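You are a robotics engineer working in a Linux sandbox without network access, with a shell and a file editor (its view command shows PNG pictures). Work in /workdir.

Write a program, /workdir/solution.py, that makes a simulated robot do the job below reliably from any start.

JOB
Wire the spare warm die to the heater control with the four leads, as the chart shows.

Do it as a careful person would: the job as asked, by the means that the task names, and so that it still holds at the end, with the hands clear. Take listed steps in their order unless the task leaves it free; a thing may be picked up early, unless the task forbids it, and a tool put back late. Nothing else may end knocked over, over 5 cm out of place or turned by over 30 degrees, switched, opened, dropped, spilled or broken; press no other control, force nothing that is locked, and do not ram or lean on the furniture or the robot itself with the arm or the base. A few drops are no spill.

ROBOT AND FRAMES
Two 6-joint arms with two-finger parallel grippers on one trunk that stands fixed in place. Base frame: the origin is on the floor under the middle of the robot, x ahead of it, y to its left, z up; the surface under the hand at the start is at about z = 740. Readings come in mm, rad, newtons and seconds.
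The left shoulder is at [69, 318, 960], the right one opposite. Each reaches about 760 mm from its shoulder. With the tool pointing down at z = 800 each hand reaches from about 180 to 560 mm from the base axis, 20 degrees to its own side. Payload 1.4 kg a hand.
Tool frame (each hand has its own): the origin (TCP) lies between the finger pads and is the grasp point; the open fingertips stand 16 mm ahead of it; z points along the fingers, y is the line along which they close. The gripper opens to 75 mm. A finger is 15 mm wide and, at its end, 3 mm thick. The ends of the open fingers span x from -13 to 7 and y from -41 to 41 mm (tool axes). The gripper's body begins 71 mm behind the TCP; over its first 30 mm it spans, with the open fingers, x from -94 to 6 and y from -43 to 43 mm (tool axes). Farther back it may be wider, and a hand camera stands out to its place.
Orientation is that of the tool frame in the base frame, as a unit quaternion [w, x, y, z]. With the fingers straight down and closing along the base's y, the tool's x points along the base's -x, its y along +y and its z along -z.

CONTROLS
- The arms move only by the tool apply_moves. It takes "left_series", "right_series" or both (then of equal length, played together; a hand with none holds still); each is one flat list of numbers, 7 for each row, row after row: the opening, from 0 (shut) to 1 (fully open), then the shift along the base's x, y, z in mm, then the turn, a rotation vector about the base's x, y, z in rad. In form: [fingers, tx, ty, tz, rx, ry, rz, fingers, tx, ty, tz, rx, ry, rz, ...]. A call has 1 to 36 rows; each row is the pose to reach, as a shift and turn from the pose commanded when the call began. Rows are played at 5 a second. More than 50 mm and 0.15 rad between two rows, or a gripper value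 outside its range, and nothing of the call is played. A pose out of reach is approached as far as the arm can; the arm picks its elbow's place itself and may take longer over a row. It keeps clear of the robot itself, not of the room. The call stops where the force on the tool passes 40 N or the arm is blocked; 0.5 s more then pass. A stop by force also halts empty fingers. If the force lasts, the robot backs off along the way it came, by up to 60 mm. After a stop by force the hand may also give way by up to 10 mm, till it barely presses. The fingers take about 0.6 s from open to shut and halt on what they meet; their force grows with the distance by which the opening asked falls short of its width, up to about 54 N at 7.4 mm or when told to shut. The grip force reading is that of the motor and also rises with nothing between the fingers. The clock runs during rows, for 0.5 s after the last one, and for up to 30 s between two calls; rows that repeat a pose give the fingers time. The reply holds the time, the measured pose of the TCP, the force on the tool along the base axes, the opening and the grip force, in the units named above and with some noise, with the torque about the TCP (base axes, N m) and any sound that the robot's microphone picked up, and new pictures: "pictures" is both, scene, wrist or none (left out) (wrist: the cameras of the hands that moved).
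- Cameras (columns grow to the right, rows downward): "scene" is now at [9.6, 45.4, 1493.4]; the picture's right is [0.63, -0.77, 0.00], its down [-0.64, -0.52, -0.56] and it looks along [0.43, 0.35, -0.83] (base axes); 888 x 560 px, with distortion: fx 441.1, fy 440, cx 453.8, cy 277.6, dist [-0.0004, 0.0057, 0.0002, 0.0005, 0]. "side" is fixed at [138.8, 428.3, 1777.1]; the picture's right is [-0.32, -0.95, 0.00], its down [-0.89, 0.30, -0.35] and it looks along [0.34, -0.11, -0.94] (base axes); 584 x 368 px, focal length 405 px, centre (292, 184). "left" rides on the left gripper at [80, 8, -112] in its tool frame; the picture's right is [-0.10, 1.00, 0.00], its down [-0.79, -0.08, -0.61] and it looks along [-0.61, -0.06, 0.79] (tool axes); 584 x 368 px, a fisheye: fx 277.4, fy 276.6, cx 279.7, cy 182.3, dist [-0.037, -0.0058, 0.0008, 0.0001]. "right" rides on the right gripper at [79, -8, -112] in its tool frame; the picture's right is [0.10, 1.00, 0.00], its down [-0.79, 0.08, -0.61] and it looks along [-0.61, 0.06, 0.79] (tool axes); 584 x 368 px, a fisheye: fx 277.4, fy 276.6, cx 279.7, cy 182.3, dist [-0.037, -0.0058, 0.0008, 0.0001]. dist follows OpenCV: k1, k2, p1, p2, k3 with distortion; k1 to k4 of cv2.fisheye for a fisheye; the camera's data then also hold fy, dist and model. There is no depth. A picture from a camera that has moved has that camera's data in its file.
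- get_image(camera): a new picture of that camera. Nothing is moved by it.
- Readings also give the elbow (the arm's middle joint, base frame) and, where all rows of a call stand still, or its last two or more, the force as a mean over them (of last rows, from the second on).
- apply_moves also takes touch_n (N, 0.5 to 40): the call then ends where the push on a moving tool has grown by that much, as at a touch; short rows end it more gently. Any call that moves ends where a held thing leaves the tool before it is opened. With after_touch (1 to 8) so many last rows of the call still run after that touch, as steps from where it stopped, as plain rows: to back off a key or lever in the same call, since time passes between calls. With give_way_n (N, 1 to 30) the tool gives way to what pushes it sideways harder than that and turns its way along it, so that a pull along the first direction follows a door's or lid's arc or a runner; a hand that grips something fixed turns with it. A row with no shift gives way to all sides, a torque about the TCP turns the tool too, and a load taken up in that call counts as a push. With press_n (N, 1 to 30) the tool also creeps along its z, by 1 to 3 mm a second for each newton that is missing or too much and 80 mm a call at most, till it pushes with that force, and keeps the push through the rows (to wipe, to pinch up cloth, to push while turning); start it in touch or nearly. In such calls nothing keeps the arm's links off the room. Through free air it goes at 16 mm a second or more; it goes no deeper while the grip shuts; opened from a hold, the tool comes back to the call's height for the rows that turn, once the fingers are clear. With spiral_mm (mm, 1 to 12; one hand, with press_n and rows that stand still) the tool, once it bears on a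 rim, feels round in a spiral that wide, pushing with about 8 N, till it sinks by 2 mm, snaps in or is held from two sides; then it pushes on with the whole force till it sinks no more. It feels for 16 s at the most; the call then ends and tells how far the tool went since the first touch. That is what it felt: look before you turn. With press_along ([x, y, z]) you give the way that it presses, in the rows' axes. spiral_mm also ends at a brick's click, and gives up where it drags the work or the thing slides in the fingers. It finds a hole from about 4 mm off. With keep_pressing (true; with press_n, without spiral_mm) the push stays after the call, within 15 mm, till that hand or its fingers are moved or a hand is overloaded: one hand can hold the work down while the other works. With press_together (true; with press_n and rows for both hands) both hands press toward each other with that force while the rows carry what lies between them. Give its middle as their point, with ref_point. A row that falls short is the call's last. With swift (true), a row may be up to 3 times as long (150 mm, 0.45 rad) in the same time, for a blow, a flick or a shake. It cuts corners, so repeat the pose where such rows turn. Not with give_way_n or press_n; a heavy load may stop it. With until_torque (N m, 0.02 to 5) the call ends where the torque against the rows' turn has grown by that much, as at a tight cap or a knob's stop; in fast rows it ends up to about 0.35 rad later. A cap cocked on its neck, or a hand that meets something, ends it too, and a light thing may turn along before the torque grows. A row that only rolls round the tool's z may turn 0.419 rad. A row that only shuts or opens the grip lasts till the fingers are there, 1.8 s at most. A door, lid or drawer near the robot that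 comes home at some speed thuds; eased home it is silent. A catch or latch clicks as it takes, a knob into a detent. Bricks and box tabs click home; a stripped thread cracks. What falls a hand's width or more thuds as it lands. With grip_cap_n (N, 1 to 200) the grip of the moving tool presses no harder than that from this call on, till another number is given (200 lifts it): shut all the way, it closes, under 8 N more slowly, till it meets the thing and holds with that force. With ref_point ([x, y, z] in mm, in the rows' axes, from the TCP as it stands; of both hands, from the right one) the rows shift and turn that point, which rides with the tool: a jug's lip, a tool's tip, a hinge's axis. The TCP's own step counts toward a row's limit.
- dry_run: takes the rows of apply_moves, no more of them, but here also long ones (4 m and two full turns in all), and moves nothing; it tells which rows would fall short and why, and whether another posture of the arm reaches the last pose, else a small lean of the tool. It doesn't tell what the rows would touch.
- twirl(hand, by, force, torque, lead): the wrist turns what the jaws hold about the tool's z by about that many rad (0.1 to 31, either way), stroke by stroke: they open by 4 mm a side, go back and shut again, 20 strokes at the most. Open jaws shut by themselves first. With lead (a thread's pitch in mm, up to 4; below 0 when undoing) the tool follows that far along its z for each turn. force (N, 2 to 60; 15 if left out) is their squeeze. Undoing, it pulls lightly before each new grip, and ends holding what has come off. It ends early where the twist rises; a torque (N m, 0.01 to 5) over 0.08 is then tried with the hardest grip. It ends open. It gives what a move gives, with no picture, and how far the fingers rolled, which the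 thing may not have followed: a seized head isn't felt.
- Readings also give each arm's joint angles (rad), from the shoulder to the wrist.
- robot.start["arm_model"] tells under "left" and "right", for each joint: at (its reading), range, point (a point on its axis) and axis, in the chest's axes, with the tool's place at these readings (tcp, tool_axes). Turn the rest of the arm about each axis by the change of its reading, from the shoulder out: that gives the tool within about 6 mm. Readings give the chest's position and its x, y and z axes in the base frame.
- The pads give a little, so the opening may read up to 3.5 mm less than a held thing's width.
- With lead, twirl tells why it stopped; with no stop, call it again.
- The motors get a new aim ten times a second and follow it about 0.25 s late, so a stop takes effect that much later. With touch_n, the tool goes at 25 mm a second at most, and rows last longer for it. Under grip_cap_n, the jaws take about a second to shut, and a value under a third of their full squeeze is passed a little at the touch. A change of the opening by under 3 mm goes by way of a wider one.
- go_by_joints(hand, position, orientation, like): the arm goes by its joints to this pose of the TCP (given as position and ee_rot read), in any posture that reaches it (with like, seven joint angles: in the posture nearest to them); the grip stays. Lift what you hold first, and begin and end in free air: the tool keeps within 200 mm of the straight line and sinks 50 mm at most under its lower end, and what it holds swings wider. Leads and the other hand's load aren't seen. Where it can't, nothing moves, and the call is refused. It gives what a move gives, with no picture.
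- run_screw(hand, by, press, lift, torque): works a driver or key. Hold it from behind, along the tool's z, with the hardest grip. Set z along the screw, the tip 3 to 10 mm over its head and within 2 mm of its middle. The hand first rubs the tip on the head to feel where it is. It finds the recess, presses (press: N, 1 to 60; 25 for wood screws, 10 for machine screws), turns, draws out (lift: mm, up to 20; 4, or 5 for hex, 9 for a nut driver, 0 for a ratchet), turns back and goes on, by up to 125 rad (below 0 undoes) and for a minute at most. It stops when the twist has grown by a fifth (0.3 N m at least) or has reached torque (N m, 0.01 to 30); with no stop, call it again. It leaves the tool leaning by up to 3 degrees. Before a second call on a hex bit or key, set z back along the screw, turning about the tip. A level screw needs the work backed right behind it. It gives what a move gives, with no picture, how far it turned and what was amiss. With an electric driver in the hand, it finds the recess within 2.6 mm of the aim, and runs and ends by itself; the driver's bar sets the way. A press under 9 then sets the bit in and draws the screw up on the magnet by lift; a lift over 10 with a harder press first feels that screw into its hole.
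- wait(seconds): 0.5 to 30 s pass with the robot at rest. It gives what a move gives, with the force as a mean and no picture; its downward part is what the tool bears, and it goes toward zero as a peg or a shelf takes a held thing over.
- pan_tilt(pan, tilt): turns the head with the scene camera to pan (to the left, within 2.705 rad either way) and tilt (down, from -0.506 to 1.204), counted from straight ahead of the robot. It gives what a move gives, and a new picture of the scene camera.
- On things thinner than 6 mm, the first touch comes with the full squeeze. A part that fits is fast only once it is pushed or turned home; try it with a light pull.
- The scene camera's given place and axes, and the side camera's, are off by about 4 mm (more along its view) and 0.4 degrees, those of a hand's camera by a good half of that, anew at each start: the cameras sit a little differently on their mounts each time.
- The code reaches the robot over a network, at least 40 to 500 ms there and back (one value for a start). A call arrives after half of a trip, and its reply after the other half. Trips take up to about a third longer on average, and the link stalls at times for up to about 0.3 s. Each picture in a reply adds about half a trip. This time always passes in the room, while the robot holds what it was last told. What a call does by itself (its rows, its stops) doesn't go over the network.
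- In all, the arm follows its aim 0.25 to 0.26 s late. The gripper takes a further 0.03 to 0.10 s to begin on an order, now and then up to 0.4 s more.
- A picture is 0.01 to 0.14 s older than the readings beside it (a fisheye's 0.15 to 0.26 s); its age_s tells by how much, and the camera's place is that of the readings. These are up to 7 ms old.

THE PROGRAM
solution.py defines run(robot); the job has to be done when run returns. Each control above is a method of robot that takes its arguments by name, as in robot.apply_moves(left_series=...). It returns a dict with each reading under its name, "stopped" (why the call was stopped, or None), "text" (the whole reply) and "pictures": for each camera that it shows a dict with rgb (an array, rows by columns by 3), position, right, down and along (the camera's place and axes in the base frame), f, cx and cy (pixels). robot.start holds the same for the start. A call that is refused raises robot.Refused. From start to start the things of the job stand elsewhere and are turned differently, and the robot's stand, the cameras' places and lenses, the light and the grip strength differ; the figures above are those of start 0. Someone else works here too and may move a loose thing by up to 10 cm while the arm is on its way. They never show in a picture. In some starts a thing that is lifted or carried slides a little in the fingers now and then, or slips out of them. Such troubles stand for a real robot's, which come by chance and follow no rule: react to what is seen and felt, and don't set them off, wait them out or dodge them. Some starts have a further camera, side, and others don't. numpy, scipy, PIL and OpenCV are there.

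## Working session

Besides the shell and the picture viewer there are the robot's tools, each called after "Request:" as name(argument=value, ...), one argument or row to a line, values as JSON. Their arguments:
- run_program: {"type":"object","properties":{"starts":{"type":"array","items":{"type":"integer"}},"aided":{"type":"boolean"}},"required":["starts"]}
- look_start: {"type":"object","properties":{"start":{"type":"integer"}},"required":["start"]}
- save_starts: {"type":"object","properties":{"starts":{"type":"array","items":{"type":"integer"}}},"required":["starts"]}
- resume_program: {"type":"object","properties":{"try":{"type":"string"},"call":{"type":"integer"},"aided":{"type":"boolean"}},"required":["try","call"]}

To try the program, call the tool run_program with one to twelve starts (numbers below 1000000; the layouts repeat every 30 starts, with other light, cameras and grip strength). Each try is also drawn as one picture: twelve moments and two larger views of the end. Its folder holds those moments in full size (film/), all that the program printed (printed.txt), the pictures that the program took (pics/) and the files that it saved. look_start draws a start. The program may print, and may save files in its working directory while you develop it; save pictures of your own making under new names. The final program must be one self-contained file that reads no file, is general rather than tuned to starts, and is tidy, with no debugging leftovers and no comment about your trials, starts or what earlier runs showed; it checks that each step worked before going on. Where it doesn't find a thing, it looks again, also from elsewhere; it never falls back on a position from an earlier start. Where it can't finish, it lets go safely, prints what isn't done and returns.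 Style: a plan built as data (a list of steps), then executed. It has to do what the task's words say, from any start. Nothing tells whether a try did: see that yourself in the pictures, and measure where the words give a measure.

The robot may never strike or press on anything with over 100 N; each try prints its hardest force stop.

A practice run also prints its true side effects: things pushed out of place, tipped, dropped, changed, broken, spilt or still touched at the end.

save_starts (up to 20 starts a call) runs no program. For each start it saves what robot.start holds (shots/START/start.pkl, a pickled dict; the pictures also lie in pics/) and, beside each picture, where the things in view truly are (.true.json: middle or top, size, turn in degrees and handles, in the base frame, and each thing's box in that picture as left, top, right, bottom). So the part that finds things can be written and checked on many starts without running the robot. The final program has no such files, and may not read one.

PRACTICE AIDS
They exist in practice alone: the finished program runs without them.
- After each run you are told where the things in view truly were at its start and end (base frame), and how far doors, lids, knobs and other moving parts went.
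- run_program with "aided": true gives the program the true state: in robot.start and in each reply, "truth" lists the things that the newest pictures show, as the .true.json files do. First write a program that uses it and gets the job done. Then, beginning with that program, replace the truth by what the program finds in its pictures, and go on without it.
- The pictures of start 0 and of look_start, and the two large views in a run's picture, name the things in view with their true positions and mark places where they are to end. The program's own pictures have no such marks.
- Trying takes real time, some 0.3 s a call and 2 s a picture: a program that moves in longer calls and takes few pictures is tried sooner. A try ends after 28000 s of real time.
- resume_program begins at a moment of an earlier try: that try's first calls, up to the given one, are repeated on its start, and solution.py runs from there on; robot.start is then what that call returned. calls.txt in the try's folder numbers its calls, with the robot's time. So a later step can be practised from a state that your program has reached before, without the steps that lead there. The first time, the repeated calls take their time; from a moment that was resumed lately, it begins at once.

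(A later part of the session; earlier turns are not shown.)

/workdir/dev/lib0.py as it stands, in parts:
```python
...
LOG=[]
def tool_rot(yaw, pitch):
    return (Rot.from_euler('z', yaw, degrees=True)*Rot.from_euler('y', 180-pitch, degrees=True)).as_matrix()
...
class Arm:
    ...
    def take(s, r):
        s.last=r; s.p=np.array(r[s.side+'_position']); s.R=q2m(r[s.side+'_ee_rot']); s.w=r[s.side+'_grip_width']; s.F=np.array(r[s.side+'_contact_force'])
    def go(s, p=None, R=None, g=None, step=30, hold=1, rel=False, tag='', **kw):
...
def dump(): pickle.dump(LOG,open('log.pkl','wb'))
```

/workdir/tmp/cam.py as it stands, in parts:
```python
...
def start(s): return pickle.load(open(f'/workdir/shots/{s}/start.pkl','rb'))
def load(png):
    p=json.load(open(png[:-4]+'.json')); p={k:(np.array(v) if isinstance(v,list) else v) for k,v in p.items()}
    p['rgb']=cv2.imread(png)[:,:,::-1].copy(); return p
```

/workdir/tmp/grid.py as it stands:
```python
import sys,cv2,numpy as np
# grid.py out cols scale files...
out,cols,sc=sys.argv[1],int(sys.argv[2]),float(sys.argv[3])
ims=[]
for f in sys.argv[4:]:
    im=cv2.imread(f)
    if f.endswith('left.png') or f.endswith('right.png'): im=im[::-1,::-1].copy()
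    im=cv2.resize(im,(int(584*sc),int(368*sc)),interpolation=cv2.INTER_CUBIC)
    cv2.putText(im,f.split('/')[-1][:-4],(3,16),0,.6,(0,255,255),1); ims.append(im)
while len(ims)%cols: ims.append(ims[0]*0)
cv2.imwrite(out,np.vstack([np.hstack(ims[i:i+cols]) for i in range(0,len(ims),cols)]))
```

Request:
run_program(
  starts=[13],
  aided=true,
)

```text
start 13: the program ran to its end; ended at 50 s after 22 calls; force stops 0; side effects: none; picture: runs/007_start13/film.png
truly, at the start (base frame, mm): red lead middle [437.0, 281.0, 743.0]; red plug middle [438.0, 521.0, 747.0], turned 128.0 degrees; red plug middle [438.0, 41.0, 747.0], turned -137.0 degrees; orange lead middle [314.0, 273.0, 743.0]; orange plug middle [338.0, 511.0, 747.0], turned 111.0 degrees; orange plug middle [291.0, 34.0, 747.0], turned -135.0 degrees; green lead middle [494.0, 444.0, 743.0]; green plug middle [472.0, 693.0, 747.0], turned 83.0 degrees; green plug middle [515.0, 195.0, 747.0], turned -80.0 degrees; blue lead middle [370.0, 368.0, 743.0]; blue plug middle [355.0, 618.0, 747.0], turned 71.0 degrees; blue plug middle [383.0, 119.0, 747.0], turned -68.0 degrees
truly, at the end (base frame, mm): red lead middle [416.0, 347.0, 743.0]; red plug middle [517.0, 537.0, 747.0], turned 33.0 degrees; red plug middle [429.0, 115.0, 747.0], turned -112.0 degrees; orange lead middle [314.0, 273.0, 743.0]; orange plug middle [338.0, 511.0, 747.0], turned 111.0 degrees; orange plug middle [291.0, 34.0, 747.0], turned -135.0 degrees; green lead middle [494.0, 444.0, 743.0]; green plug middle [472.0, 693.0, 747.0], turned 85.0 degrees; green plug middle [515.0, 195.0, 747.0], turned -81.0 degrees; blue lead middle [370.0, 368.0, 743.0]; blue plug middle [355.0, 618.0, 747.0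], turned 73.0 degrees; blue plug middle [383.0, 119.0, 747.0], turned -74.0 degrees; wiring chart middle [773.0, 296.0, 903.0], turned -98.0 degrees; fuse carton middle [840.0, 780.0, 757.0], turned -84.0 degrees
4 cmd [509.08 520.48 791.6 ] err [-1.88  1.72  1.1 ] [-0.23 -0.22 -0.11] F [-2.1 -0.3  0.1] w 13.1 50.2 None
{'name': 'red plug', 'centre': [511.0, 521.0, 784.0], 'size': [14.0, 14.0, 50.0], 'yaw': 117.0, 'tilt': 91, 'foot_top_z': [776.0, 792.0]}
servo left t 26.6 cmd [508.44 519.84 791.6 ] err [-0.64  1.26  1.2 ] [-0.23 -0.22 -0.11] F [-0.8  0.1  0.4] w 13.1 50.1 None
{'name': 'red plug', 'centre': [511.0, 520.0, 784.0], 'size': [14.0, 14.0, 50.0], 'yaw': 116.0, 'tilt': 91, 'foot_top_z': [776.0, 792.0]}
spiral left t 45.1 cmd [508.44 519.84 791.6 ] err [7.16 0.56 7.  ] [-3.18 12.55  0.87] F [-18.3  -1.9  10.4] w 13.1 49.9 None
time_s: 45.1
left_position: [515.6, 520.4, 798.6]
left_ee_rot: [0.208, 0.004, 0.978, -0.033]
left_contact_force: [-18.3, -1.9, 10.4]
left_mean force: [-16.6, -2.72, 8.25]
left_moment: [-0.14, -1.21, -0.28]
left_grip_width: 13.1
left_grip_force: 49.9
left_joint angles: [-0.496, 0.892, 0.0, 1.276, 0.63, 1.316, -0.459]
left_elbow: [257.9, 407.1, 1126.0]
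right_position: [314.7, -348.1, 944.8]
right_ee_rot: [-0.004, 0.0, 1.0, -0.007]
right_contact_force: [-1.1, 0.6, 0.4]
right_mean force: [-0.03, 0.02, 0.03]
right_moment: [0.05, -0.02, -0.02]
right_grip_width: 75.0
right_grip_force: 0.1
right_joint angles: [-0.15, 0.133, 0.0, 1.826, 1.19, 1.587, -0.15]
right_elbow: [113.9, -308.2, 1222.1]
left joints allow a turn about the tool's z of: [1.571, -2.618]
the left tool went since the first touch: [-1.0, 0.0, 4.8]
chest position: [-0.6, -0.4, 960.3]
chest axes: [[1.0, 0.0, 0.0007], [0.0, 1.0, 0.0003], [-0.0007, -0.0003, 1.0]]
head pan, tilt: [0.433, 1.051]
{'name': 'red plug', 'centre': [515.0, 519.0, 790.0], 'size': [14.0, 14.0, 50.0], 'yaw': 26.0, 'tilt': 79, 'foot_top_z': [777.0, 802.0]}
rest left t 46.5 cmd [515.6 520.4 798.6] err [0.1 0.  0. ] [-3.19 12.42  0.87] F [-17.   -1.1  11.2] w 13.1 49.8 None
{'name': 'red plug', 'centre': [515.0, 519.0, 790.0], 'size': [14.0, 14.0, 50.0], 'yaw': 26.0, 'tilt': 79, 'foot_top_z': [777.0, 802.0]}
open left t 48.4 cmd [515.6 520.4 798.6] err [-0.3  8.9  0.5] [-1.25 12.74  1.62] F [-17.2  -1.4  10.4] w 30.2 0.9 None
{'name': 'red plug', 'centre': [517.0, 537.0, 747.0], 'size': [14.0, 14.0, 50.0], 'yaw': 33.0, 'tilt': 89, 'foot_top_z': [740.0, 754.0]}
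away left t 49.8 cmd [495.6 520.4 838.6] err [ 26.9  11.7 -19.8] [1.26 7.98 1.04] F [-1.   2.8 -1.4] w 30.0 0.1 None
{'name': 'red plug', 'centre': [517.0, 537.0, 747.0], 'size': [14.0, 14.0, 50.0], 'yaw': 33.0, 'tilt': 89, 'foot_top_z': [740.0, 754.0]}
```

```bash
cd /workdir; d=$(ls -d runs/* | tail -1); cut -c1-400 $d/printed.txt | grep -v -E '^(right_|chest|head|left_elbow)';  python3 tmp/grid.py tmp/a.png 3 1 $(ls $d/pics/*left.png | grep -v 000_ )
```

```text
a left t 2.2 cmd [350. 480. 930.] err [1.5 1.2 2. ] [ 0.13 -0.24 -0.32] F [-2.1 -1.1  0. ] w 75.0 0.0 None
hover left t 4.9 cmd [440. 505. 800.] err [-1.7  0.1  1. ] [-0.03 -0.36 -0.2 ] F [-2.7  0.1  1.3] w 32.5 0.1 None
low left t 6.1 cmd [440. 515. 765.] err [0.8 1.8 2.2] [ 0.41 -0.49 -0.07] F [0.4 0.5 1.5] w 32.5 0.1 None
down left t 7.2 cmd [440. 515. 760.] err [1.2 1.5 2.9] [ 0.41 -0.33 -0.02] F [-0.4  0.   0.4] w 32.5 0.1 None
down left t 8.3 cmd [440. 515. 756.] err [1.1 1.3 3.1] [ 0.33 -0.26  0.  ] F [ 0.1 -0.1  0.5] w 32.5 0.1 None
down left t 9.3 cmd [440. 515. 753.] err [1.7 0.7 2.9] [ 0.31 -0.39 -0.12] F [-0.1  0.   1.8] w 32.5 0.0 None
down left t 10.4 cmd [440. 515. 750.] err [1.6 0.9 5.8] [ 0.41 -0.49 -0.07] F [ 1.1 -0.8  3. ] w 32.5 0.2 None
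down left t 11.4 cmd [440. 515. 747.] err [1.5 1.1 8.6] [ 0.41 -0.33 -0.02] F [-0.6 -0.9  5.2] w 32.7 0.6 None
down left t 12.5 cmd [440. 515. 744.] err [ 1.4  1.2 11.4] [ 0.49 -0.36 -0.2 ] F [-0.4 -1.1  6.2] w 32.7 0.9 None
up left t 13.5 cmd [440. 515. 752.] err [1.3 1.3 4.3] [ 0.49 -0.36 -0.2 ] F [2.4 0.8 2.1] w 32.5 0.1 None
shut left t 15.7 cmd [440. 515. 752.] err [1.  1.2 4.2] [ 0.46 -0.23 -0.07] F [0.8 0.2 0.7] w 13.1 49.8 None
{'name': 'red plug', 'centre': [444.0, 520.0, 748.0], 'size': [14.0, 14.0, 50.0], 'yaw': 172.0, 'tilt': 89, 'foot_top_z': [740.0, 755.0]}
lift left t 17.0 cmd [440. 515. 812.] err [-1.7  1.6 -2. ] [-0.03  0.41  0.04] F [-0.8 -0.2 -1.3] w 13.1 50.3 None
{'name': 'red plug', 'centre': [441.0, 521.0, 801.0], 'size': [14.0, 14.0, 50.0], 'yaw': 163.0, 'tilt': 89, 'foot_top_z': [793.0, 809.0]}
turn left t 20.8 cmd [470. 520. 820.] err [-1.1 -1.3  0.1] [-0.15  0.03  0.04] F [-0.2 -1.8  0.3] w 13.1 50.3 None
{'name': 'red plug', 'centre': [473.0, 516.0, 811.0], 'size': [14.0, 14.0, 50.0], 'yaw': 111.0, 'tilt': 91, 'foot_top_z': [804.0, 819.0]}
pre left t 22.1 cmd [495. 520. 790.] err [-3.7  0.1  1.3] [-0.44  0.15 -0.18] F [-2.5 -1.3  0.7] w 13.1 50.1 None
{'name': 'red plug', 'centre': [495.0, 519.0, 783.0], 'size': [14.0, 14.0, 50.0], 'yaw': 109.0, 'tilt': 91, 'foot_top_z': [775.0, 791.0]}
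servo left t 23.2 cmd [507.16 520.96 790.8 ] err [-3.36  0.14  0.9 ] [-0.23 -0.22 -0.11] F [-2.4 -1.2  0.7] w 13.1 49.7 None
{'name': 'red plug', 'centre': [507.0, 520.0, 783.0], 'size': [14.0, 14.0, 50.0], 'yaw': 115.0, 'tilt': 91, 'foot_top_z': [776.0, 791.0]}
servo left t 24.3 cmd [509.72 521.12 791.6 ] err [-2.52  1.08  1.1 ] [-0.23 -0.22 -0.11] F [-2.6 -1.8  0. ] w 13.1 50.1 None
{'name': 'red plug', 'centre': [511.0, 521.0, 784.0], 'size': [14.0, 14.0, 50.0], 'yaw': 117.0, 'tilt': 91, 'foot_top_z': [776.0, 792.0]}
servo left t 25.4 cmd [509.08 520.48 791.6 ] err [-1.88  1.72  1.1 ] [-0.23 -0.22 -0.11] F [-2.1 -0.3  0.1] w 13.1 50.2 None
{'name': 'red plug', 'centre': [511.0, 521.0, 784.0], 'size': [14.0, 14.0, 50.0], 'yaw': 117.0, 'tilt': 91, 'foot_top_z': [776.0, 792.0]}
servo left t 26.6 cmd [508.44 519.84 791.6 ] err [-0.64  1.26  1.2 ] [-0.23 -0.22 -0.11] F [-0.8  0.1  0.4] w 13.1 50.1 None
{'name': 'red plug', 'centre': [511.0, 520.0, 784.0], 'size': [14.0, 14.0, 50.0], 'yaw': 116.0, 'tilt': 91, 'foot_top_z': [776.0, 792.0]}
spiral left t 45.1 cmd [508.44 519.84 791.6 ] err [7.16 0.56 7.  ] [-3.18 12.55  0.87] F [-18.3  -1.9  10.4] w 13.1 49.9 None
time_s: 45.1
left_position: [515.6, 520.4, 798.6]
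left_ee_rot: [0.208, 0.004, 0.978, -0.033]
left_contact_force: [-18.3, -1.9, 10.4]
left_mean force: [-16.6, -2.72, 8.25]
left_moment: [-0.14, -1.21, -0.28]
left_grip_width: 13.1
left_grip_force: 49.9
left_joint angles: [-0.496, 0.892, 0.0, 1.276, 0.63, 1.316, -0.459]
left joints allow a turn about the tool's z of: [1.571, -2.618]
the left tool went since the first touch: [-1.0, 0.0, 4.8]
{'name': 'red plug', 'centre': [515.0, 519.0, 790.0], 'size': [14.0, 14.0, 50.0], 'yaw': 26.0, 'tilt': 79, 'foot_top_z': [777.0, 802.0]}
rest left t 46.5 cmd [515.6 520.4 798.6] err [0.1 0.  0. ] [-3.19 12.42  0.87] F [-17.   -1.1  11.2] w 13.1 49.8 None
{'name': 'red plug', 'centre': [515.0, 519.0, 790.0], 'size': [14.0, 14.0, 50.0], 'yaw': 26.0, 'tilt': 79, 'foot_top_z': [777.0, 802.0]}
open left t 48.4 cmd [515.6 520.4 798.6] err [-0.3  8.9  0.5] [-1.25 12.74  1.62] F [-17.2  -1.4  10.4] w 30.2 0.9 None
{'name': 'red plug', 'centre': [517.0, 537.0, 747.0], 'size': [14.0, 14.0, 50.0], 'yaw': 33.0, 'tilt': 89, 'foot_top_z': [740.0, 754.0]}
away left t 49.8 cmd [495.6 520.4 838.6] err [ 26.9  11.7 -19.8] [1.26 7.98 1.04] F [-1.   2.8 -1.4] w 30.0 0.1 None
{'name': 'red plug', 'centre': [517.0, 537.0, 747.0], 'size': [14.0, 14.0, 50.0], 'yaw': 33.0, 'tilt': 89, 'foot_top_z': [740.0, 754.0]}
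```

View /workdir/tmp/a.png

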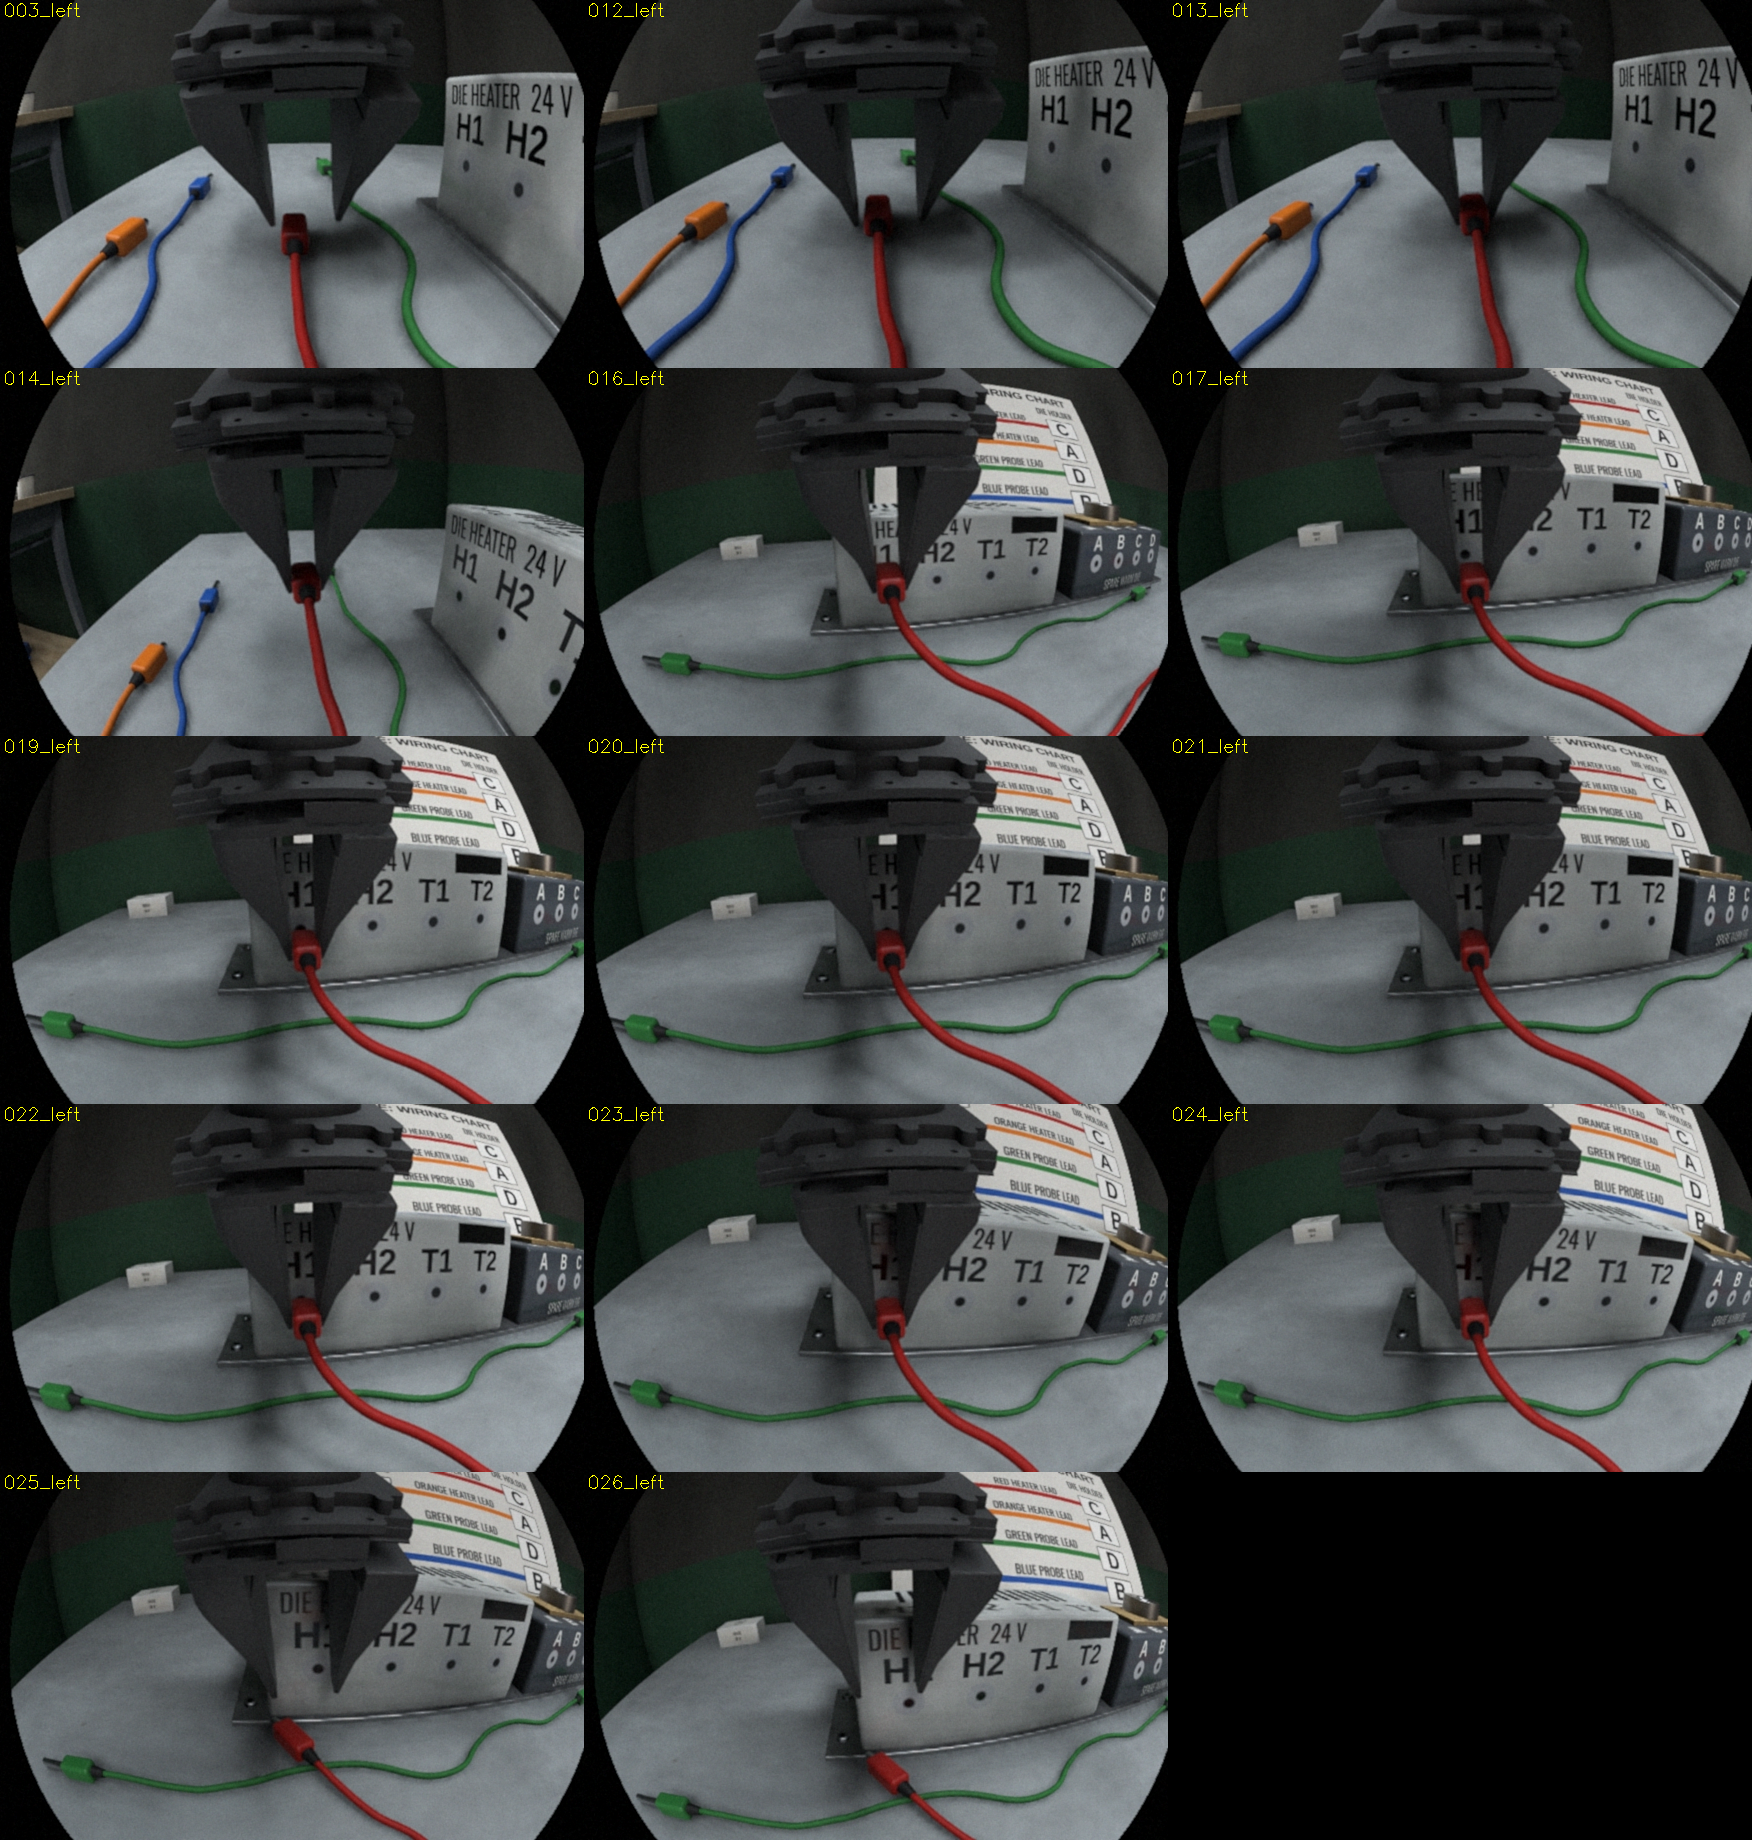

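```bash
cd /workdir/tmp; cat > kin.py <<'E'
import numpy as np, pickle
from scipy.spatial.transform import Rotation as Rot
np.set_printoptions(precision=3,suppress=True,linewidth=170)
J6=[0,1,3,4,5,6]
def q2m(q): return Rot.from_quat([q[1],q[2],q[3],q[0]]).as_matrix()
class Kin:
    def __init__(s,st,side):
        m=st['arm_model'][side]; C=np.array(st['chest axes']).T; o=np.array(st['chest position'])
        s.q0=np.array(m['at'])[J6]; s.rng=np.array(m['range'])[J6]; s.pt=np.array(m['point'])[J6]@C.T+o; s.ax=np.array(m['axis'])[J6]@C.T
        s.ax/=np.linalg.norm(s.ax,axis=1)[:,None]
        s.p0=C@m['tcp']+o; s.R0=C@np.array(m['tool_axes']).T
    def fk(s,q):
        R=np.eye(3); t=np.zeros(3); A=[];P=[]
        for i in range(6):
            a=R@s.ax[i]; p=R@s.pt[i]+t; A.append(a);P.append(p)
            r=Rot.from_rotvec(a*(q[i]-s.q0[i])).as_matrix(); R=r@R; t=r@(t-p)+p
        p=R@s.p0+t; A=np.array(A)
        return p,R@s.R0,np.vstack([np.cross(A,p-np.array(P)).T,A.T])
    def ik(s,p,R,q):
        q=q.copy()
        for i in range(20):
            a,B,J=s.fk(q); q+=np.linalg.solve(J,np.r_[p-a,Rot.from_matrix(R@B.T).as_rotvec()])
        return q
if __name__=='__main__':
    st=pickle.load(open('../shots/13/start.pkl','rb')); k=Kin(st,'left')
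    D=[];T=[]
    for f in ('005','006','007'):
        for tag,side,p,R,r in pickle.load(open(f'../runs/{f}_start13/log.pkl','rb')):
            if side!='left' or tag in('spiral','rest','open','away','touch','stay','side') or (f=='006' and tag not in('a','hover','low')): continue
            q=np.array(r['left_joint angles'])[J6]; a,B,J=k.fk(q); pm=np.array(r['left_position']); Rm=q2m(r['left_ee_rot'])
            d=np.linalg.solve(J,np.r_[p-pm,Rot.from_matrix(R@Rm.T).as_rotvec()])
            tau=J.T@np.r_[np.array(r['left_contact_force'])/1000,r['left_moment']]
            print(tag,'fk err',a-pm,np.degrees(Rot.from_matrix(B@Rm.T).as_rotvec()),'dq mrad',(d*1000).round(1),'tau',tau.round(2)); D.append(d);T.append(tau)
    D=np.array(D);T=np.array(T); print(-(D*T).sum(0)/(D*D).sum(0))
E
python3 kin.py
```

```text
a fk err [-0.039 -0.024 -0.184] [-0.002  0.002 -0.031] dq mrad [ 4.  -2.8  6.4 -5.7 -2.8  2.6] tau [-0.11 -0.25 -0.57 -0.29  0.09 -0.08]
v fk err [0.088 0.654 0.308] [ 0.048 -0.04   0.003] dq mrad [  0.4  12.  -10.2  -3.5   2.1   2.2] tau [-0.26 -0.1   0.46  0.43  0.12 -0.02]
v fk err [-0.134 -0.164 -0.15 ] [ 0.047  0.084 -0.018] dq mrad [ 5.3  6.6  0.2 -3.3 -1.   7.3] tau [ 0.12 -0.22  0.08  0.09 -0.04  0.03]
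v fk err [-0.653 -0.113 -0.336] [-0.058  0.104 -0.05 ] dq mrad [ 1.7  7.4 -5.1  6.1 -1.5  0.9] tau [ 0.33  0.33  0.92  0.54 -0.11  0.07]
v fk err [-0.237  0.179 -0.559] [-0.008  0.045 -0.039] dq mrad [  5.5 -11.4  10.8  -4.5   6.6   6.1] tau [-0.01  0.09 -0.63 -0.41 -0.02 -0.03]
v fk err [-0.361  0.043  0.036] [-0.04  -0.052  0.027] dq mrad [-2.6 -7.2  4.3  1.4 -1.4 -2.2] tau [-0.17  0.23  0.39  0.19  0.07 -0.04]
v fk err [-0.499  0.731 -0.237] [0.027 0.01  0.121] dq mrad [ 4.7 -6.9  0.9 -2.  10.   7.3] tau [-0.59 -0.02  0.09  0.06  0.21 -0.07]
v fk err [-0.165  0.437 -0.042] [0.014 0.046 0.061] dq mrad [ 0.2 -4.3 -1.9  4.7 -0.4 -1.9] tau [ 0.15  0.34  0.8   0.46 -0.06  0.02]
v fk err [-0.335  0.546 -0.234] [ 0.006  0.022 -0.087] dq mrad [ 1.5  0.6  8.  -4.4  3.6  0.9] tau [-0.05 -0.02  0.54  0.37  0.05 -0.02]
v fk err [-0.022  0.182  0.126] [-0.015  0.011 -0.012] dq mrad [ -2.3  -0.1 -10.9   5.6  -6.5   5.4] tau [ 0.33  0.1   0.03 -0.02 -0.14  0.01]
v fk err [-0.099  0.006  0.001] [-0.042 -0.027  0.063] dq mrad [-10.8 -10.9   9.4   0.8  -9.4 -12. ] tau [ 0.17  0.15 -0.09 -0.11 -0.07  0.03]
v fk err [-0.197  0.168 -0.15 ] [-0.028  0.011  0.078] dq mrad [-1.9  2.   4.  -1.9  1.6 -0.2] tau [-0.17  0.28  0.71  0.48  0.05  0.03]
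v fk err [-0.474  0.453 -0.363] [-0.038  0.113  0.057] dq mrad [-0.3  1.5  6.4 -4.3  6.3  3.6] tau [-0.11  0.69  1.22  1.    0.   -0.02]
a fk err [-0.069  0.368  0.08 ] [ 0.002 -0.022  0.087] dq mrad [ 1.9  0.4  6.1 -0.2  2.7  3. ] tau [-0.12 -0.16  0.    0.15  0.04 -0.05]
hover fk err [0.176 0.113 0.225] [ 0.034 -0.126 -0.034] dq mrad [  2.5  10.8 -14.6  10.6   2.8   7.1] tau [-0.57 -0.08  0.55  0.45  0.22 -0.14]
low fk err [-0.613  0.267 -0.159] [-0.073 -0.076 -0.041] dq mrad [ 0.7  6.7 -2.7  6.3 -3.6  5.7] tau [ 0.5  -0.64 -0.74 -0.33 -0.18  0.07]
a fk err [-0.356  0.52  -0.02 ] [ 0.061 -0.102  0.085] dq mrad [ 1.1 -1.6  9.1 -2.9  2.6  6.1] tau [-0.04  0.1   0.72  0.61  0.   -0.01]
hover fk err [-0.227 -0.056  0.144] [0.016 0.061 0.078] dq mrad [  3.   12.3 -17.4  14.3   4.2   6.6] tau [-0.53 -0.15  0.58  0.51  0.21 -0.15]
low fk err [ 0.187 -0.442 -0.203] [-0.029  0.021  0.026] dq mrad [ 2.1  7.4 -6.3 12.1 -2.4  4.8] tau [-0.08 -0.73 -0.58 -0.19  0.14 -0.  ]
down fk err [0.134 0.001 0.387] [-0.029 -0.133 -0.023] dq mrad [ 0.6  6.4 -0.5  3.5 -4.   2.4] tau [-0.06 -0.05  0.1   0.11  0.06 -0.07]
down fk err [-0.586 -0.136 -0.458] [-0.038  0.002 -0.048] dq mrad [ 0.5  6.4  1.1 -0.4 -3.4  1.6] tau [ 0.07 -0.19 -0.11 -0.    0.06 -0.03]
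down fk err [-0.448 -0.208 -0.229] [-0.015  0.065  0.058] dq mrad [-0.8  6.7 -0.6  3.3 -2.   2.3] tau [ 0.03 -0.7  -0.35 -0.03  0.07 -0.06]
down fk err [-0.005 -0.232 -0.043] [-0.072  0.128 -0.089] dq mrad [-0.7 14.9 -2.1 -1.3 -3.1  1.6] tau [ 0.51 -1.33 -0.93 -0.24 -0.12  0.06]
down fk err [ 0.095 -0.432  0.157] [-0.072 -0.027 -0.138] dq mrad [ -0.6  20.2   2.6 -14.1  -4.3   1.1] tau [ 0.14 -1.96 -0.85  0.    0.17  0.03]
down fk err [-0.334 -0.225  0.136] [0.004 0.064 0.087] dq mrad [ -0.5  28.5   0.3 -17.1  -4.5   5.1] tau [ 0.27 -2.3  -1.03  0.03  0.16 -0.01]
up fk err [-0.286 -0.346 -0.022] [0.004 0.064 0.087] dq mrad [-0.2 11.1 -3.   3.9 -4.4  5.5] tau [ 0.19 -1.28 -1.39 -0.57  0.08  0.06]
shut fk err [-0.431  0.373  0.024] [-0.022 -0.021 -0.034] dq mrad [-0.5  9.9 -0.6 -1.  -5.5  2.8] tau [ 0.11 -0.44 -0.47 -0.2   0.03  0.01]
lift fk err [-0.648  0.332 -0.123] [ 0.057  0.102 -0.048] dq mrad [ 4.2 -5.3  0.4  0.6 -1.4  4.6] tau [-0.13  0.63  0.6   0.21  0.02 -0.  ]
turn fk err [-0.037  0.548  0.606] [ 0.082 -0.039 -0.007] dq mrad [-0.5  4.4 -6.5  1.   1.  -2.2] tau [ 0.65 -0.    0.29  0.2  -0.25  0.1 ]
pre fk err [-0.187 -0.424 -0.162] [ 0.007 -0.033 -0.047] dq mrad [ 7.   8.5 -6.9 -9.9  9.7  6.3] tau [ 0.01  0.16  0.85  0.58 -0.03  0.06]
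servo fk err [-0.019  0.2    0.425] [ 0.041 -0.01  -0.091] dq mrad [  6.3  10.6 -16.5   5.6   8.9   4.4] tau [ 0.02  0.07  0.72  0.48 -0.08  0.05]
servo fk err [-0.274 -0.325  0.312] [-0.062 -0.005 -0.068] dq mrad [ 7.1  7.3 -9.4  1.7  9.4  5.1] tau [ 0.29  0.49  1.11  0.67 -0.17  0.05]
servo fk err [-0.274 -0.325  0.312] [-0.062 -0.005 -0.068] dq mrad [ 7.7  4.5 -4.2 -0.9  9.6  5.6] tau [-0.28  0.21  0.61  0.36  0.05 -0.04]
servo fk err [-0.79   0.541  0.152] [-0.046  0.048  0.028] dq mrad [ 5.3  2.2  0.4 -2.5  8.4  3.5] tau [-0.19 -0.08  0.12  0.11  0.06 -0.04]
[18.908 52.544 22.217 -1.554 -1.992  3.254]
```

```bash
cd /workdir; cat runs/007_start13/calls.txt | tail -9; cat > dev/e4.py <<'E'
def plug(r,name,near):
    t=[t for t in r['truth'] if t['name']==name+' plug']
    t=min(t,key=lambda t:np.linalg.norm(np.array(t['centre'])-near)); return t['centre'],t['tilt']
def run(robot):
    print(robot.start.keys())
    L=Arm(robot,'left'); L.g=0
    R=tool_rot(-2.5,36.5)
    L.cp=np.array([508.44,519.84,791.6]); L.cR=R
    p0=L.cp+[0,0,-14]
    L.go(p0,hold=3)
    for d,w in [([5,0,0],0),([10,0,0],0),([15,0,0],0),([20,0,0],0),([25,0,0],0),([25,0,0],-2),([25,0,0],-4),([25,0,0],-6),([25,5,0],-6),([25,-5,0],-6),([25,0,-5],-6),([25,0,5],-6),([0,0,0],0)]:
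        r=L.go(p0+d,tool_rot(-2.5,36.5-w),hold=5,tag='push'); print('    ',r.get('left_mean force'),r['left_moment'],plug(r,'red',L.p))
    dump()
E
cat dev/lib0.py dev/e4.py > solution.py
```

```text
14 22.1 s apply_moves
15 23.2 s apply_moves
16 24.3 s apply_moves
17 25.4 s apply_moves
18 26.6 s apply_moves
19 45.1 s apply_moves
20 46.5 s apply_moves
21 48.4 s apply_moves
22 49.8 s apply_moves
```

Request:
resume_program(
  try="007_start13",
  call=18,
  aided=true,
)

```text
start 13: the program ran to its end; ended at 52 s after 14 calls; force stops 0; side effects: hl red lead a is still touched; picture: runs/008_start13/film.png
truly, at the start (base frame, mm): red lead middle [437.0, 281.0, 743.0]; red plug middle [438.0, 521.0, 747.0], turned 128.0 degrees; red plug middle [438.0, 41.0, 747.0], turned -137.0 degrees; orange lead middle [314.0, 273.0, 743.0]; orange plug middle [338.0, 511.0, 747.0], turned 111.0 degrees; orange plug middle [291.0, 34.0, 747.0], turned -135.0 degrees; green lead middle [494.0, 444.0, 743.0]; green plug middle [472.0, 693.0, 747.0], turned 83.0 degrees; green plug middle [515.0, 195.0, 747.0], turned -80.0 degrees; blue lead middle [370.0, 368.0, 743.0]; blue plug middle [355.0, 618.0, 747.0], turned 71.0 degrees; blue plug middle [383.0, 119.0, 747.0], turned -68.0 degrees
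truly, at the end (base frame, mm): red lead middle [413.0, 348.0, 746.0]; red plug middle [510.0, 518.0, 766.0], turned 105.0 degrees; red plug middle [429.0, 115.0, 747.0], turned 158.0 degrees; orange lead middle [314.0, 273.0, 743.0]; orange plug middle [338.0, 511.0, 747.0], turned 111.0 degrees; orange plug middle [291.0, 34.0, 747.0], turned -135.0 degrees; green lead middle [494.0, 444.0, 743.0]; green plug middle [472.0, 693.0, 747.0], turned 83.0 degrees; green plug middle [515.0, 195.0, 747.0], turned -81.0 degrees; blue lead middle [370.0, 368.0, 743.0]; blue plug middle [355.0, 618.0, 747.0], turned 72.0 degrees; blue plug middle [383.0, 119.0, 747.0], turned -68.0 degrees; wiring chart middle [773.0, 296.0, 903.0], turned -98.0 degrees; fuse carton middle [840.0, 780.0, 757.0], turned -84.0 degrees
-1.6  0.4] w 13.1 50.1 None
     [-4.05, -1.78, 0.86] [0.0, -0.05, 0.01] ([514.0, 519.0, 770.0], 91)
push left t 31.8 cmd [518.44 519.84 777.6 ] err [-6.44  0.16 -0.5 ] [-0.54  0.62  0.15] F [-3.  -1.1  0.9] w 13.1 49.9 None
     [-5.27, -2.05, 1.45] [0.01, -0.13, -0.07] ([515.0, 519.0, 769.0], 90)
push left t 33.7 cmd [523.44 519.84 777.6 ] err [-10.84  -0.04  -4.4 ] [-0.51  1.96  0.51] F [-3.5 -1.7  0.4] w 13.1 49.8 None
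     [-4.9, -0.75, 1.09] [-0.04, -0.11, -0.05] ([515.0, 519.0, 764.0], 89)
push left t 35.5 cmd [528.44 519.84 777.6 ] err [-15.74  -0.34  -7.  ] [-0.81  2.91  0.76] F [-6.  -1.4  0.5] w 13.1 50.4 None
     [-6.46, -1.7, 1.67] [-0.02, -0.05, -0.04] ([515.0, 519.0, 762.0], 88)
push left t 37.4 cmd [533.44 519.84 777.6 ] err [-20.64  -0.74  -7.7 ] [-1.01  3.75  1.05] F [-7.9 -1.1  1.8] w 13.1 50.3 None
     [-9.51, -2.64, 2.35] [0.24, -0.64, 0.07] ([515.0, 518.0, 761.0], 87)
push left t 39.3 cmd [533.44 519.84 777.6 ] err [-20.34  -0.74  -9.9 ] [-1.04  4.55  1.25] F [-2.4  0.2  1.3] w 13.1 50.1 None
     [-2.12, 0.52, 1.08] [0.08, -0.03, 0.02] ([515.0, 518.0, 758.0], 88)
push left t 41.2 cmd [533.44 519.84 777.6 ] err [-20.84  -1.14 -14.3 ] [-1.13  4.53  1.19] F [-0.5  0.5 -0.3] w 13.1 49.8 None
     [0.84, 2.61, -0.79] [0.02, 0.02, 0.03] ([515.0, 518.0, 754.0], 90)
push left t 43.0 cmd [533.44 519.84 777.6 ] err [-20.94  -1.34 -15.9 ] [-0.9   4.82  1.61] F [-1.4  1.2 -0.8] w 13.1 50.2 None
     [0.3, 2.32, -0.89] [0.05, 0.06, 0.0] ([515.0, 517.0, 753.0], 92)
push left t 44.9 cmd [533.44 524.84 777.6 ] err [-21.14  -5.84 -15.5 ] [-1.14  4.71  1.28] F [-5.4 -1.7 -0.1] w 13.1 49.8 None
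     [-6.43, -3.11, -0.31] [0.14, 0.02, 0.09] ([515.0, 517.0, 754.0], 92)
push left t 46.7 cmd [533.44 514.84 777.6 ] err [-20.74   3.16 -15.7 ] [-1.17  4.46  1.64] F [-1.6  1.9  0.2] w 13.1 50.7 None
     [-0.77, 3.5, -0.49] [-0.04, -0.01, 0.0] ([515.0, 517.0, 753.0], 92)
push left t 48.6 cmd [533.44 519.84 772.6 ] err [-20.94  -1.54 -11.  ] [-1.13  4.46  1.53] F [-5.  -1.6  1.1] w 13.1 49.6 None
     [-6.64, -2.08, 2.04] [0.02, 0.01, 0.02] ([515.0, 517.0, 753.0], 92)
push left t 50.4 cmd [533.44 519.84 782.6 ] err [-21.04  -1.64 -19.7 ] [-1.27  4.72  1.6 ] F [-2.9 -0.5 -2.3] w 13.1 50.3 None
     [-2.24, 0.29, -3.0] [0.08, -0.02, 0.02] ([515.0, 517.0, 754.0], 92)
push left t 52.2 cmd [508.44 519.84 777.6 ] err [-1.44 -0.44 -2.6 ] [-0.29  0.4   0.11] F [-0.3  0.7 -0.9] w 13.1 50.3 None
     [-0.05, 0.31, -1.45] [0.01, -0.02, 0.02] ([510.0, 518.0, 766.0], 91)
```

```bash
cd /workdir; d=$(ls -d runs/* | tail -1); echo $d; cut -c1-600 $d/printed.txt | head -12
```

```text
runs/008_start13
dict_keys(['stopped', 'text', 'time_s', 'left_position', 'left_ee_rot', 'left_contact_force', 'left_moment', 'left_grip_width', 'left_grip_force', 'left_joint angles', 'left_elbow', 'right_position', 'right_ee_rot', 'right_contact_force', 'right_moment', 'right_grip_width', 'right_grip_force', 'right_joint angles', 'right_elbow', "left joints allow a turn about the tool's z of", 'chest position', 'chest axes', 'head pan, tilt', 'truth', 'pictures', 'arm_model'])
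 left t 28.1 cmd [508.44 519.84 777.6 ] err [0.16 2.26 2.5 ] [-0.23 -0.11 -0.11] F [0.3 0.4 0.8] w 13.1 49.9 None
push left t 30.0 cmd [513.44 519.84 777.6 ] err [-2.64  0.36  0.4 ] [-0.33  0.   -0.15] F [-1.9 -1.6  0.4] w 13.1 50.1 None
     [-4.05, -1.78, 0.86] [0.0, -0.05, 0.01] ([514.0, 519.0, 770.0], 91)
push left t 31.8 cmd [518.44 519.84 777.6 ] err [-6.44  0.16 -0.5 ] [-0.54  0.62  0.15] F [-3.  -1.1  0.9] w 13.1 49.9 None
     [-5.27, -2.05, 1.45] [0.01, -0.13, -0.07] ([515.0, 519.0, 769.0], 90)
push left t 33.7 cmd [523.44 519.84 777.6 ] err [-10.84  -0.04  -4.4 ] [-0.51  1.96  0.51] F [-3.5 -1.7  0.4] w 13.1 49.8 None
     [-4.9, -0.75, 1.09] [-0.04, -0.11, -0.05] ([515.0, 519.0, 764.0], 89)
push left t 35.5 cmd [528.44 519.84 777.6 ] err [-15.74  -0.34  -7.  ] [-0.81  2.91  0.76] F [-6.  -1.4  0.5] w 13.1 50.4 None
     [-6.46, -1.7, 1.67] [-0.02, -0.05, -0.04] ([515.0, 519.0, 762.0], 88)
push left t 37.4 cmd [533.44 519.84 777.6 ] err [-20.64  -0.74  -7.7 ] [-1.01  3.75  1.05] F [-7.9 -1.1  1.8] w 13.1 50.3 None
     [-9.51, -2.64, 2.35] [0.24, -0.64, 0.07] ([515.0, 518.0, 761.0], 87)
```

```bash
cd /workdir/tmp; python3 - <<'E'
from kin import *
st=pickle.load(open('../shots/13/start.pkl','rb')); k=Kin(st,'left')
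D=[];T=[]
for tag,side,p,R,r in pickle.load(open(f'../runs/008_start13/log.pkl','rb')):
    q=np.array(r['left_joint angles'])[J6]; a,B,J=k.fk(q); pm=np.array(r['left_position']); Rm=q2m(r['left_ee_rot'])
    d=k.ik(p,R,q)-k.ik(pm,Rm,q)
    tau=J.T@np.r_[np.array(r['left_mean force'])/1000,r['left_moment']]
    print(tag,'dq mrad',(d*1000).round(1),'tau',tau.round(2)); D.append(d);T.append(tau)
print(J)
E
```

```text
 dq mrad [  6.    0.9  10.3 -13.    7.9   4.6] tau [-0.15 -0.24  0.35  0.32  0.01  0.02]
push dq mrad [ 5.7  5.2 -7.2 -2.4  8.7  4.6] tau [-0.1   0.34  1.33  0.86 -0.04  0.09]
push dq mrad [  8.    9.2 -13.9 -10.4   5.3   3.4] tau [-0.16  0.21  1.52  1.   -0.09  0.03]
push dq mrad [  7.4   4.3 -13.  -26.6  -8.5   3.6] tau [-0.69  0.26  1.32  0.88  0.08  0.02]
push dq mrad [ 10.2   4.3 -18.1 -38.7 -12.1   3.8] tau [-0.61  0.38  1.88  1.3   0.08  0.06]
push dq mrad [ 12.5  10.2 -26.5 -50.5 -16.8   3.3] tau [-0.96  0.02  2.19  1.33  0.13  0.04]
push dq mrad [  9.7   0.2  -9.5 -69.6 -25.7   1.8] tau [-0.72 -0.28  0.22  0.21  0.25 -0.05]
push dq mrad [ 10.2  -6.5 -15.7 -57.4 -23.9   3.5] tau [-1.03 -0.01 -0.53 -0.37  0.4  -0.1 ]
push dq mrad [  7.   -7.6 -17.3 -55.6 -35.1  -1.1] tau [-0.98  0.17 -0.25 -0.2   0.42 -0.13]
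push dq mrad [  1.   -0.6 -29.8 -49.5 -31.9  -3.7] tau [-0.09  1.51  2.75  1.55  0.11  0.13]
push dq mrad [ 17.8 -13.5  -7.2 -58.2 -23.    3.5] tau [-1.75  0.03 -0.26 -0.18  0.56 -0.13]
push dq mrad [  9.    5.1 -20.5 -61.3 -27.9  -1.9] tau [-0.53  0.37  2.    1.29  0.07  0.1 ]
push dq mrad [  8.8 -16.9 -18.8 -45.6 -28.7  -3.1] tau [-0.64  1.74  1.5   0.63  0.34 -0.05]
push dq mrad [ 0.9 -5.3  0.9 -3.6  0.2 -1.5] tau [-0.17  0.65  0.36  0.09  0.1  -0.  ]
[[ 219.819 -159.734 -323.772 -193.208  -66.748   -1.895]
 [-447.469  -92.517 -187.527 -111.904  150.884  -43.914]
 [   0.    -477.42  -293.608  -91.407  -29.028    0.096]
 [   0.      -0.501   -0.501   -0.501    0.737   -0.59 ]
 [   0.       0.865    0.865    0.865    0.427    0.027]
 [  -1.       0.      -0.      -0.       0.524    0.807]]
```

```bash
cd /workdir; sed -n '/^J6=/,/^if __name__/p' tmp/kin.py | grep -v -E '^(if __name__|def q2m)' > dev/lib1.py; cat >> dev/lib1.py <<'E'
KP=np.array([80,80,80,10,10,10.])*1000
def plug(r,name,near):
    t=[t for t in r['truth'] if t['name']==name+' plug']
    t=min(t,key=lambda t:np.linalg.norm(np.array(t['centre'])-near)); return t['centre'],t['tilt']
def jq(A): return np.array(A.last[A.side+'_joint angles'])[J6]
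def ff(k,A,p,R,F):
    q=k.ik(np.array(p,float),R,jq(A)); J=k.fk(q)[2]
    a,B,_=k.fk(q+J[:3].T@np.array(F,float)/KP); return a,B
def path(k,A,pts,R,hold=1,tag='',**kw):
    rows=[]
    for p,F in pts:
        a,B=ff(k,A,p,R,F); rows.append([A.g,*(a-A.cp),*Rot.from_matrix(B@A.cR.T).as_rotvec()])
    rows+=[rows[-1]]*hold
    r=A.r.apply_moves(**{A.side+'_series':[float(x) for row in rows for x in row]}, **kw)
    A.cp=a;A.cR=B;A.take(r); LOG.append((tag,A.side,a,B,r))
    if r['stopped']: print(r['stopped'])
    return r
E
cat > dev/e5.py <<'E'
def run(robot):
    L=Arm(robot,'left'); L.g=0; k=Kin(robot.start,'left')
    R=tool_rot(-2.5,36.5)
    L.cp=np.array([508.44,519.84,791.6]); L.cR=R
    X=np.array([1.,0,0])
    for dy,dz in [(0,0),(0,-1.5),(0,-3),(0,1.5),(0,3),(0,-4.5),(1.5,-1.5),(-1.5,-1.5)]:
        goal=np.array([508.5,521.3+dy,792.8+dz]); c=goal.copy()
        for i in range(5):
            path(k,L,[(c,0*X)],R)
            e=goal-L.p
            if np.abs(e[1:]).max()<.5 and abs(e[0])<1.5: break
            c=c+.7*e
        print('peck',dy,dz,'at',L.p,i,plug(L.last,'red',L.p))
        for d,f in [(3,0),(4,1),(4,2),(6,3),(9,5)]:
            r=path(k,L,[(c+d*X,f*X)],R,hold=2)
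            print('    ',d,f,L.p,np.degrees(Rot.from_matrix(L.R@R.T).as_rotvec()),r['left_mean force'],plug(r,'red',L.p),r.get('sound'))
            if f==2 and L.p[0]<513.5: break
        if L.p[0]>515:
            for d,f in [(12,7),(14,10),(14,13),(14,16),(14,10),(14,5),(14,0),(14,-2),(14,-4),(14,-6),(14,-8),(14,-10),(14,-13),(14,-16)]:
                r=path(k,L,[(c+d*X,f*X)],R,hold=2)
                print('    ',d,f,L.p,np.degrees(Rot.from_matrix(L.R@R.T).as_rotvec()),r['left_mean force'],plug(r,'red',L.p),[x for x in r['text'].split('\n') if 'sound' in x or 'click' in x])
                if L.p[0]<510: break
        path(k,L,[(c-4*X,0*X)],R,hold=2)
    dump()
E
cat dev/lib0.py dev/lib1.py dev/e5.py > solution.py
```

```text
(no output)
```

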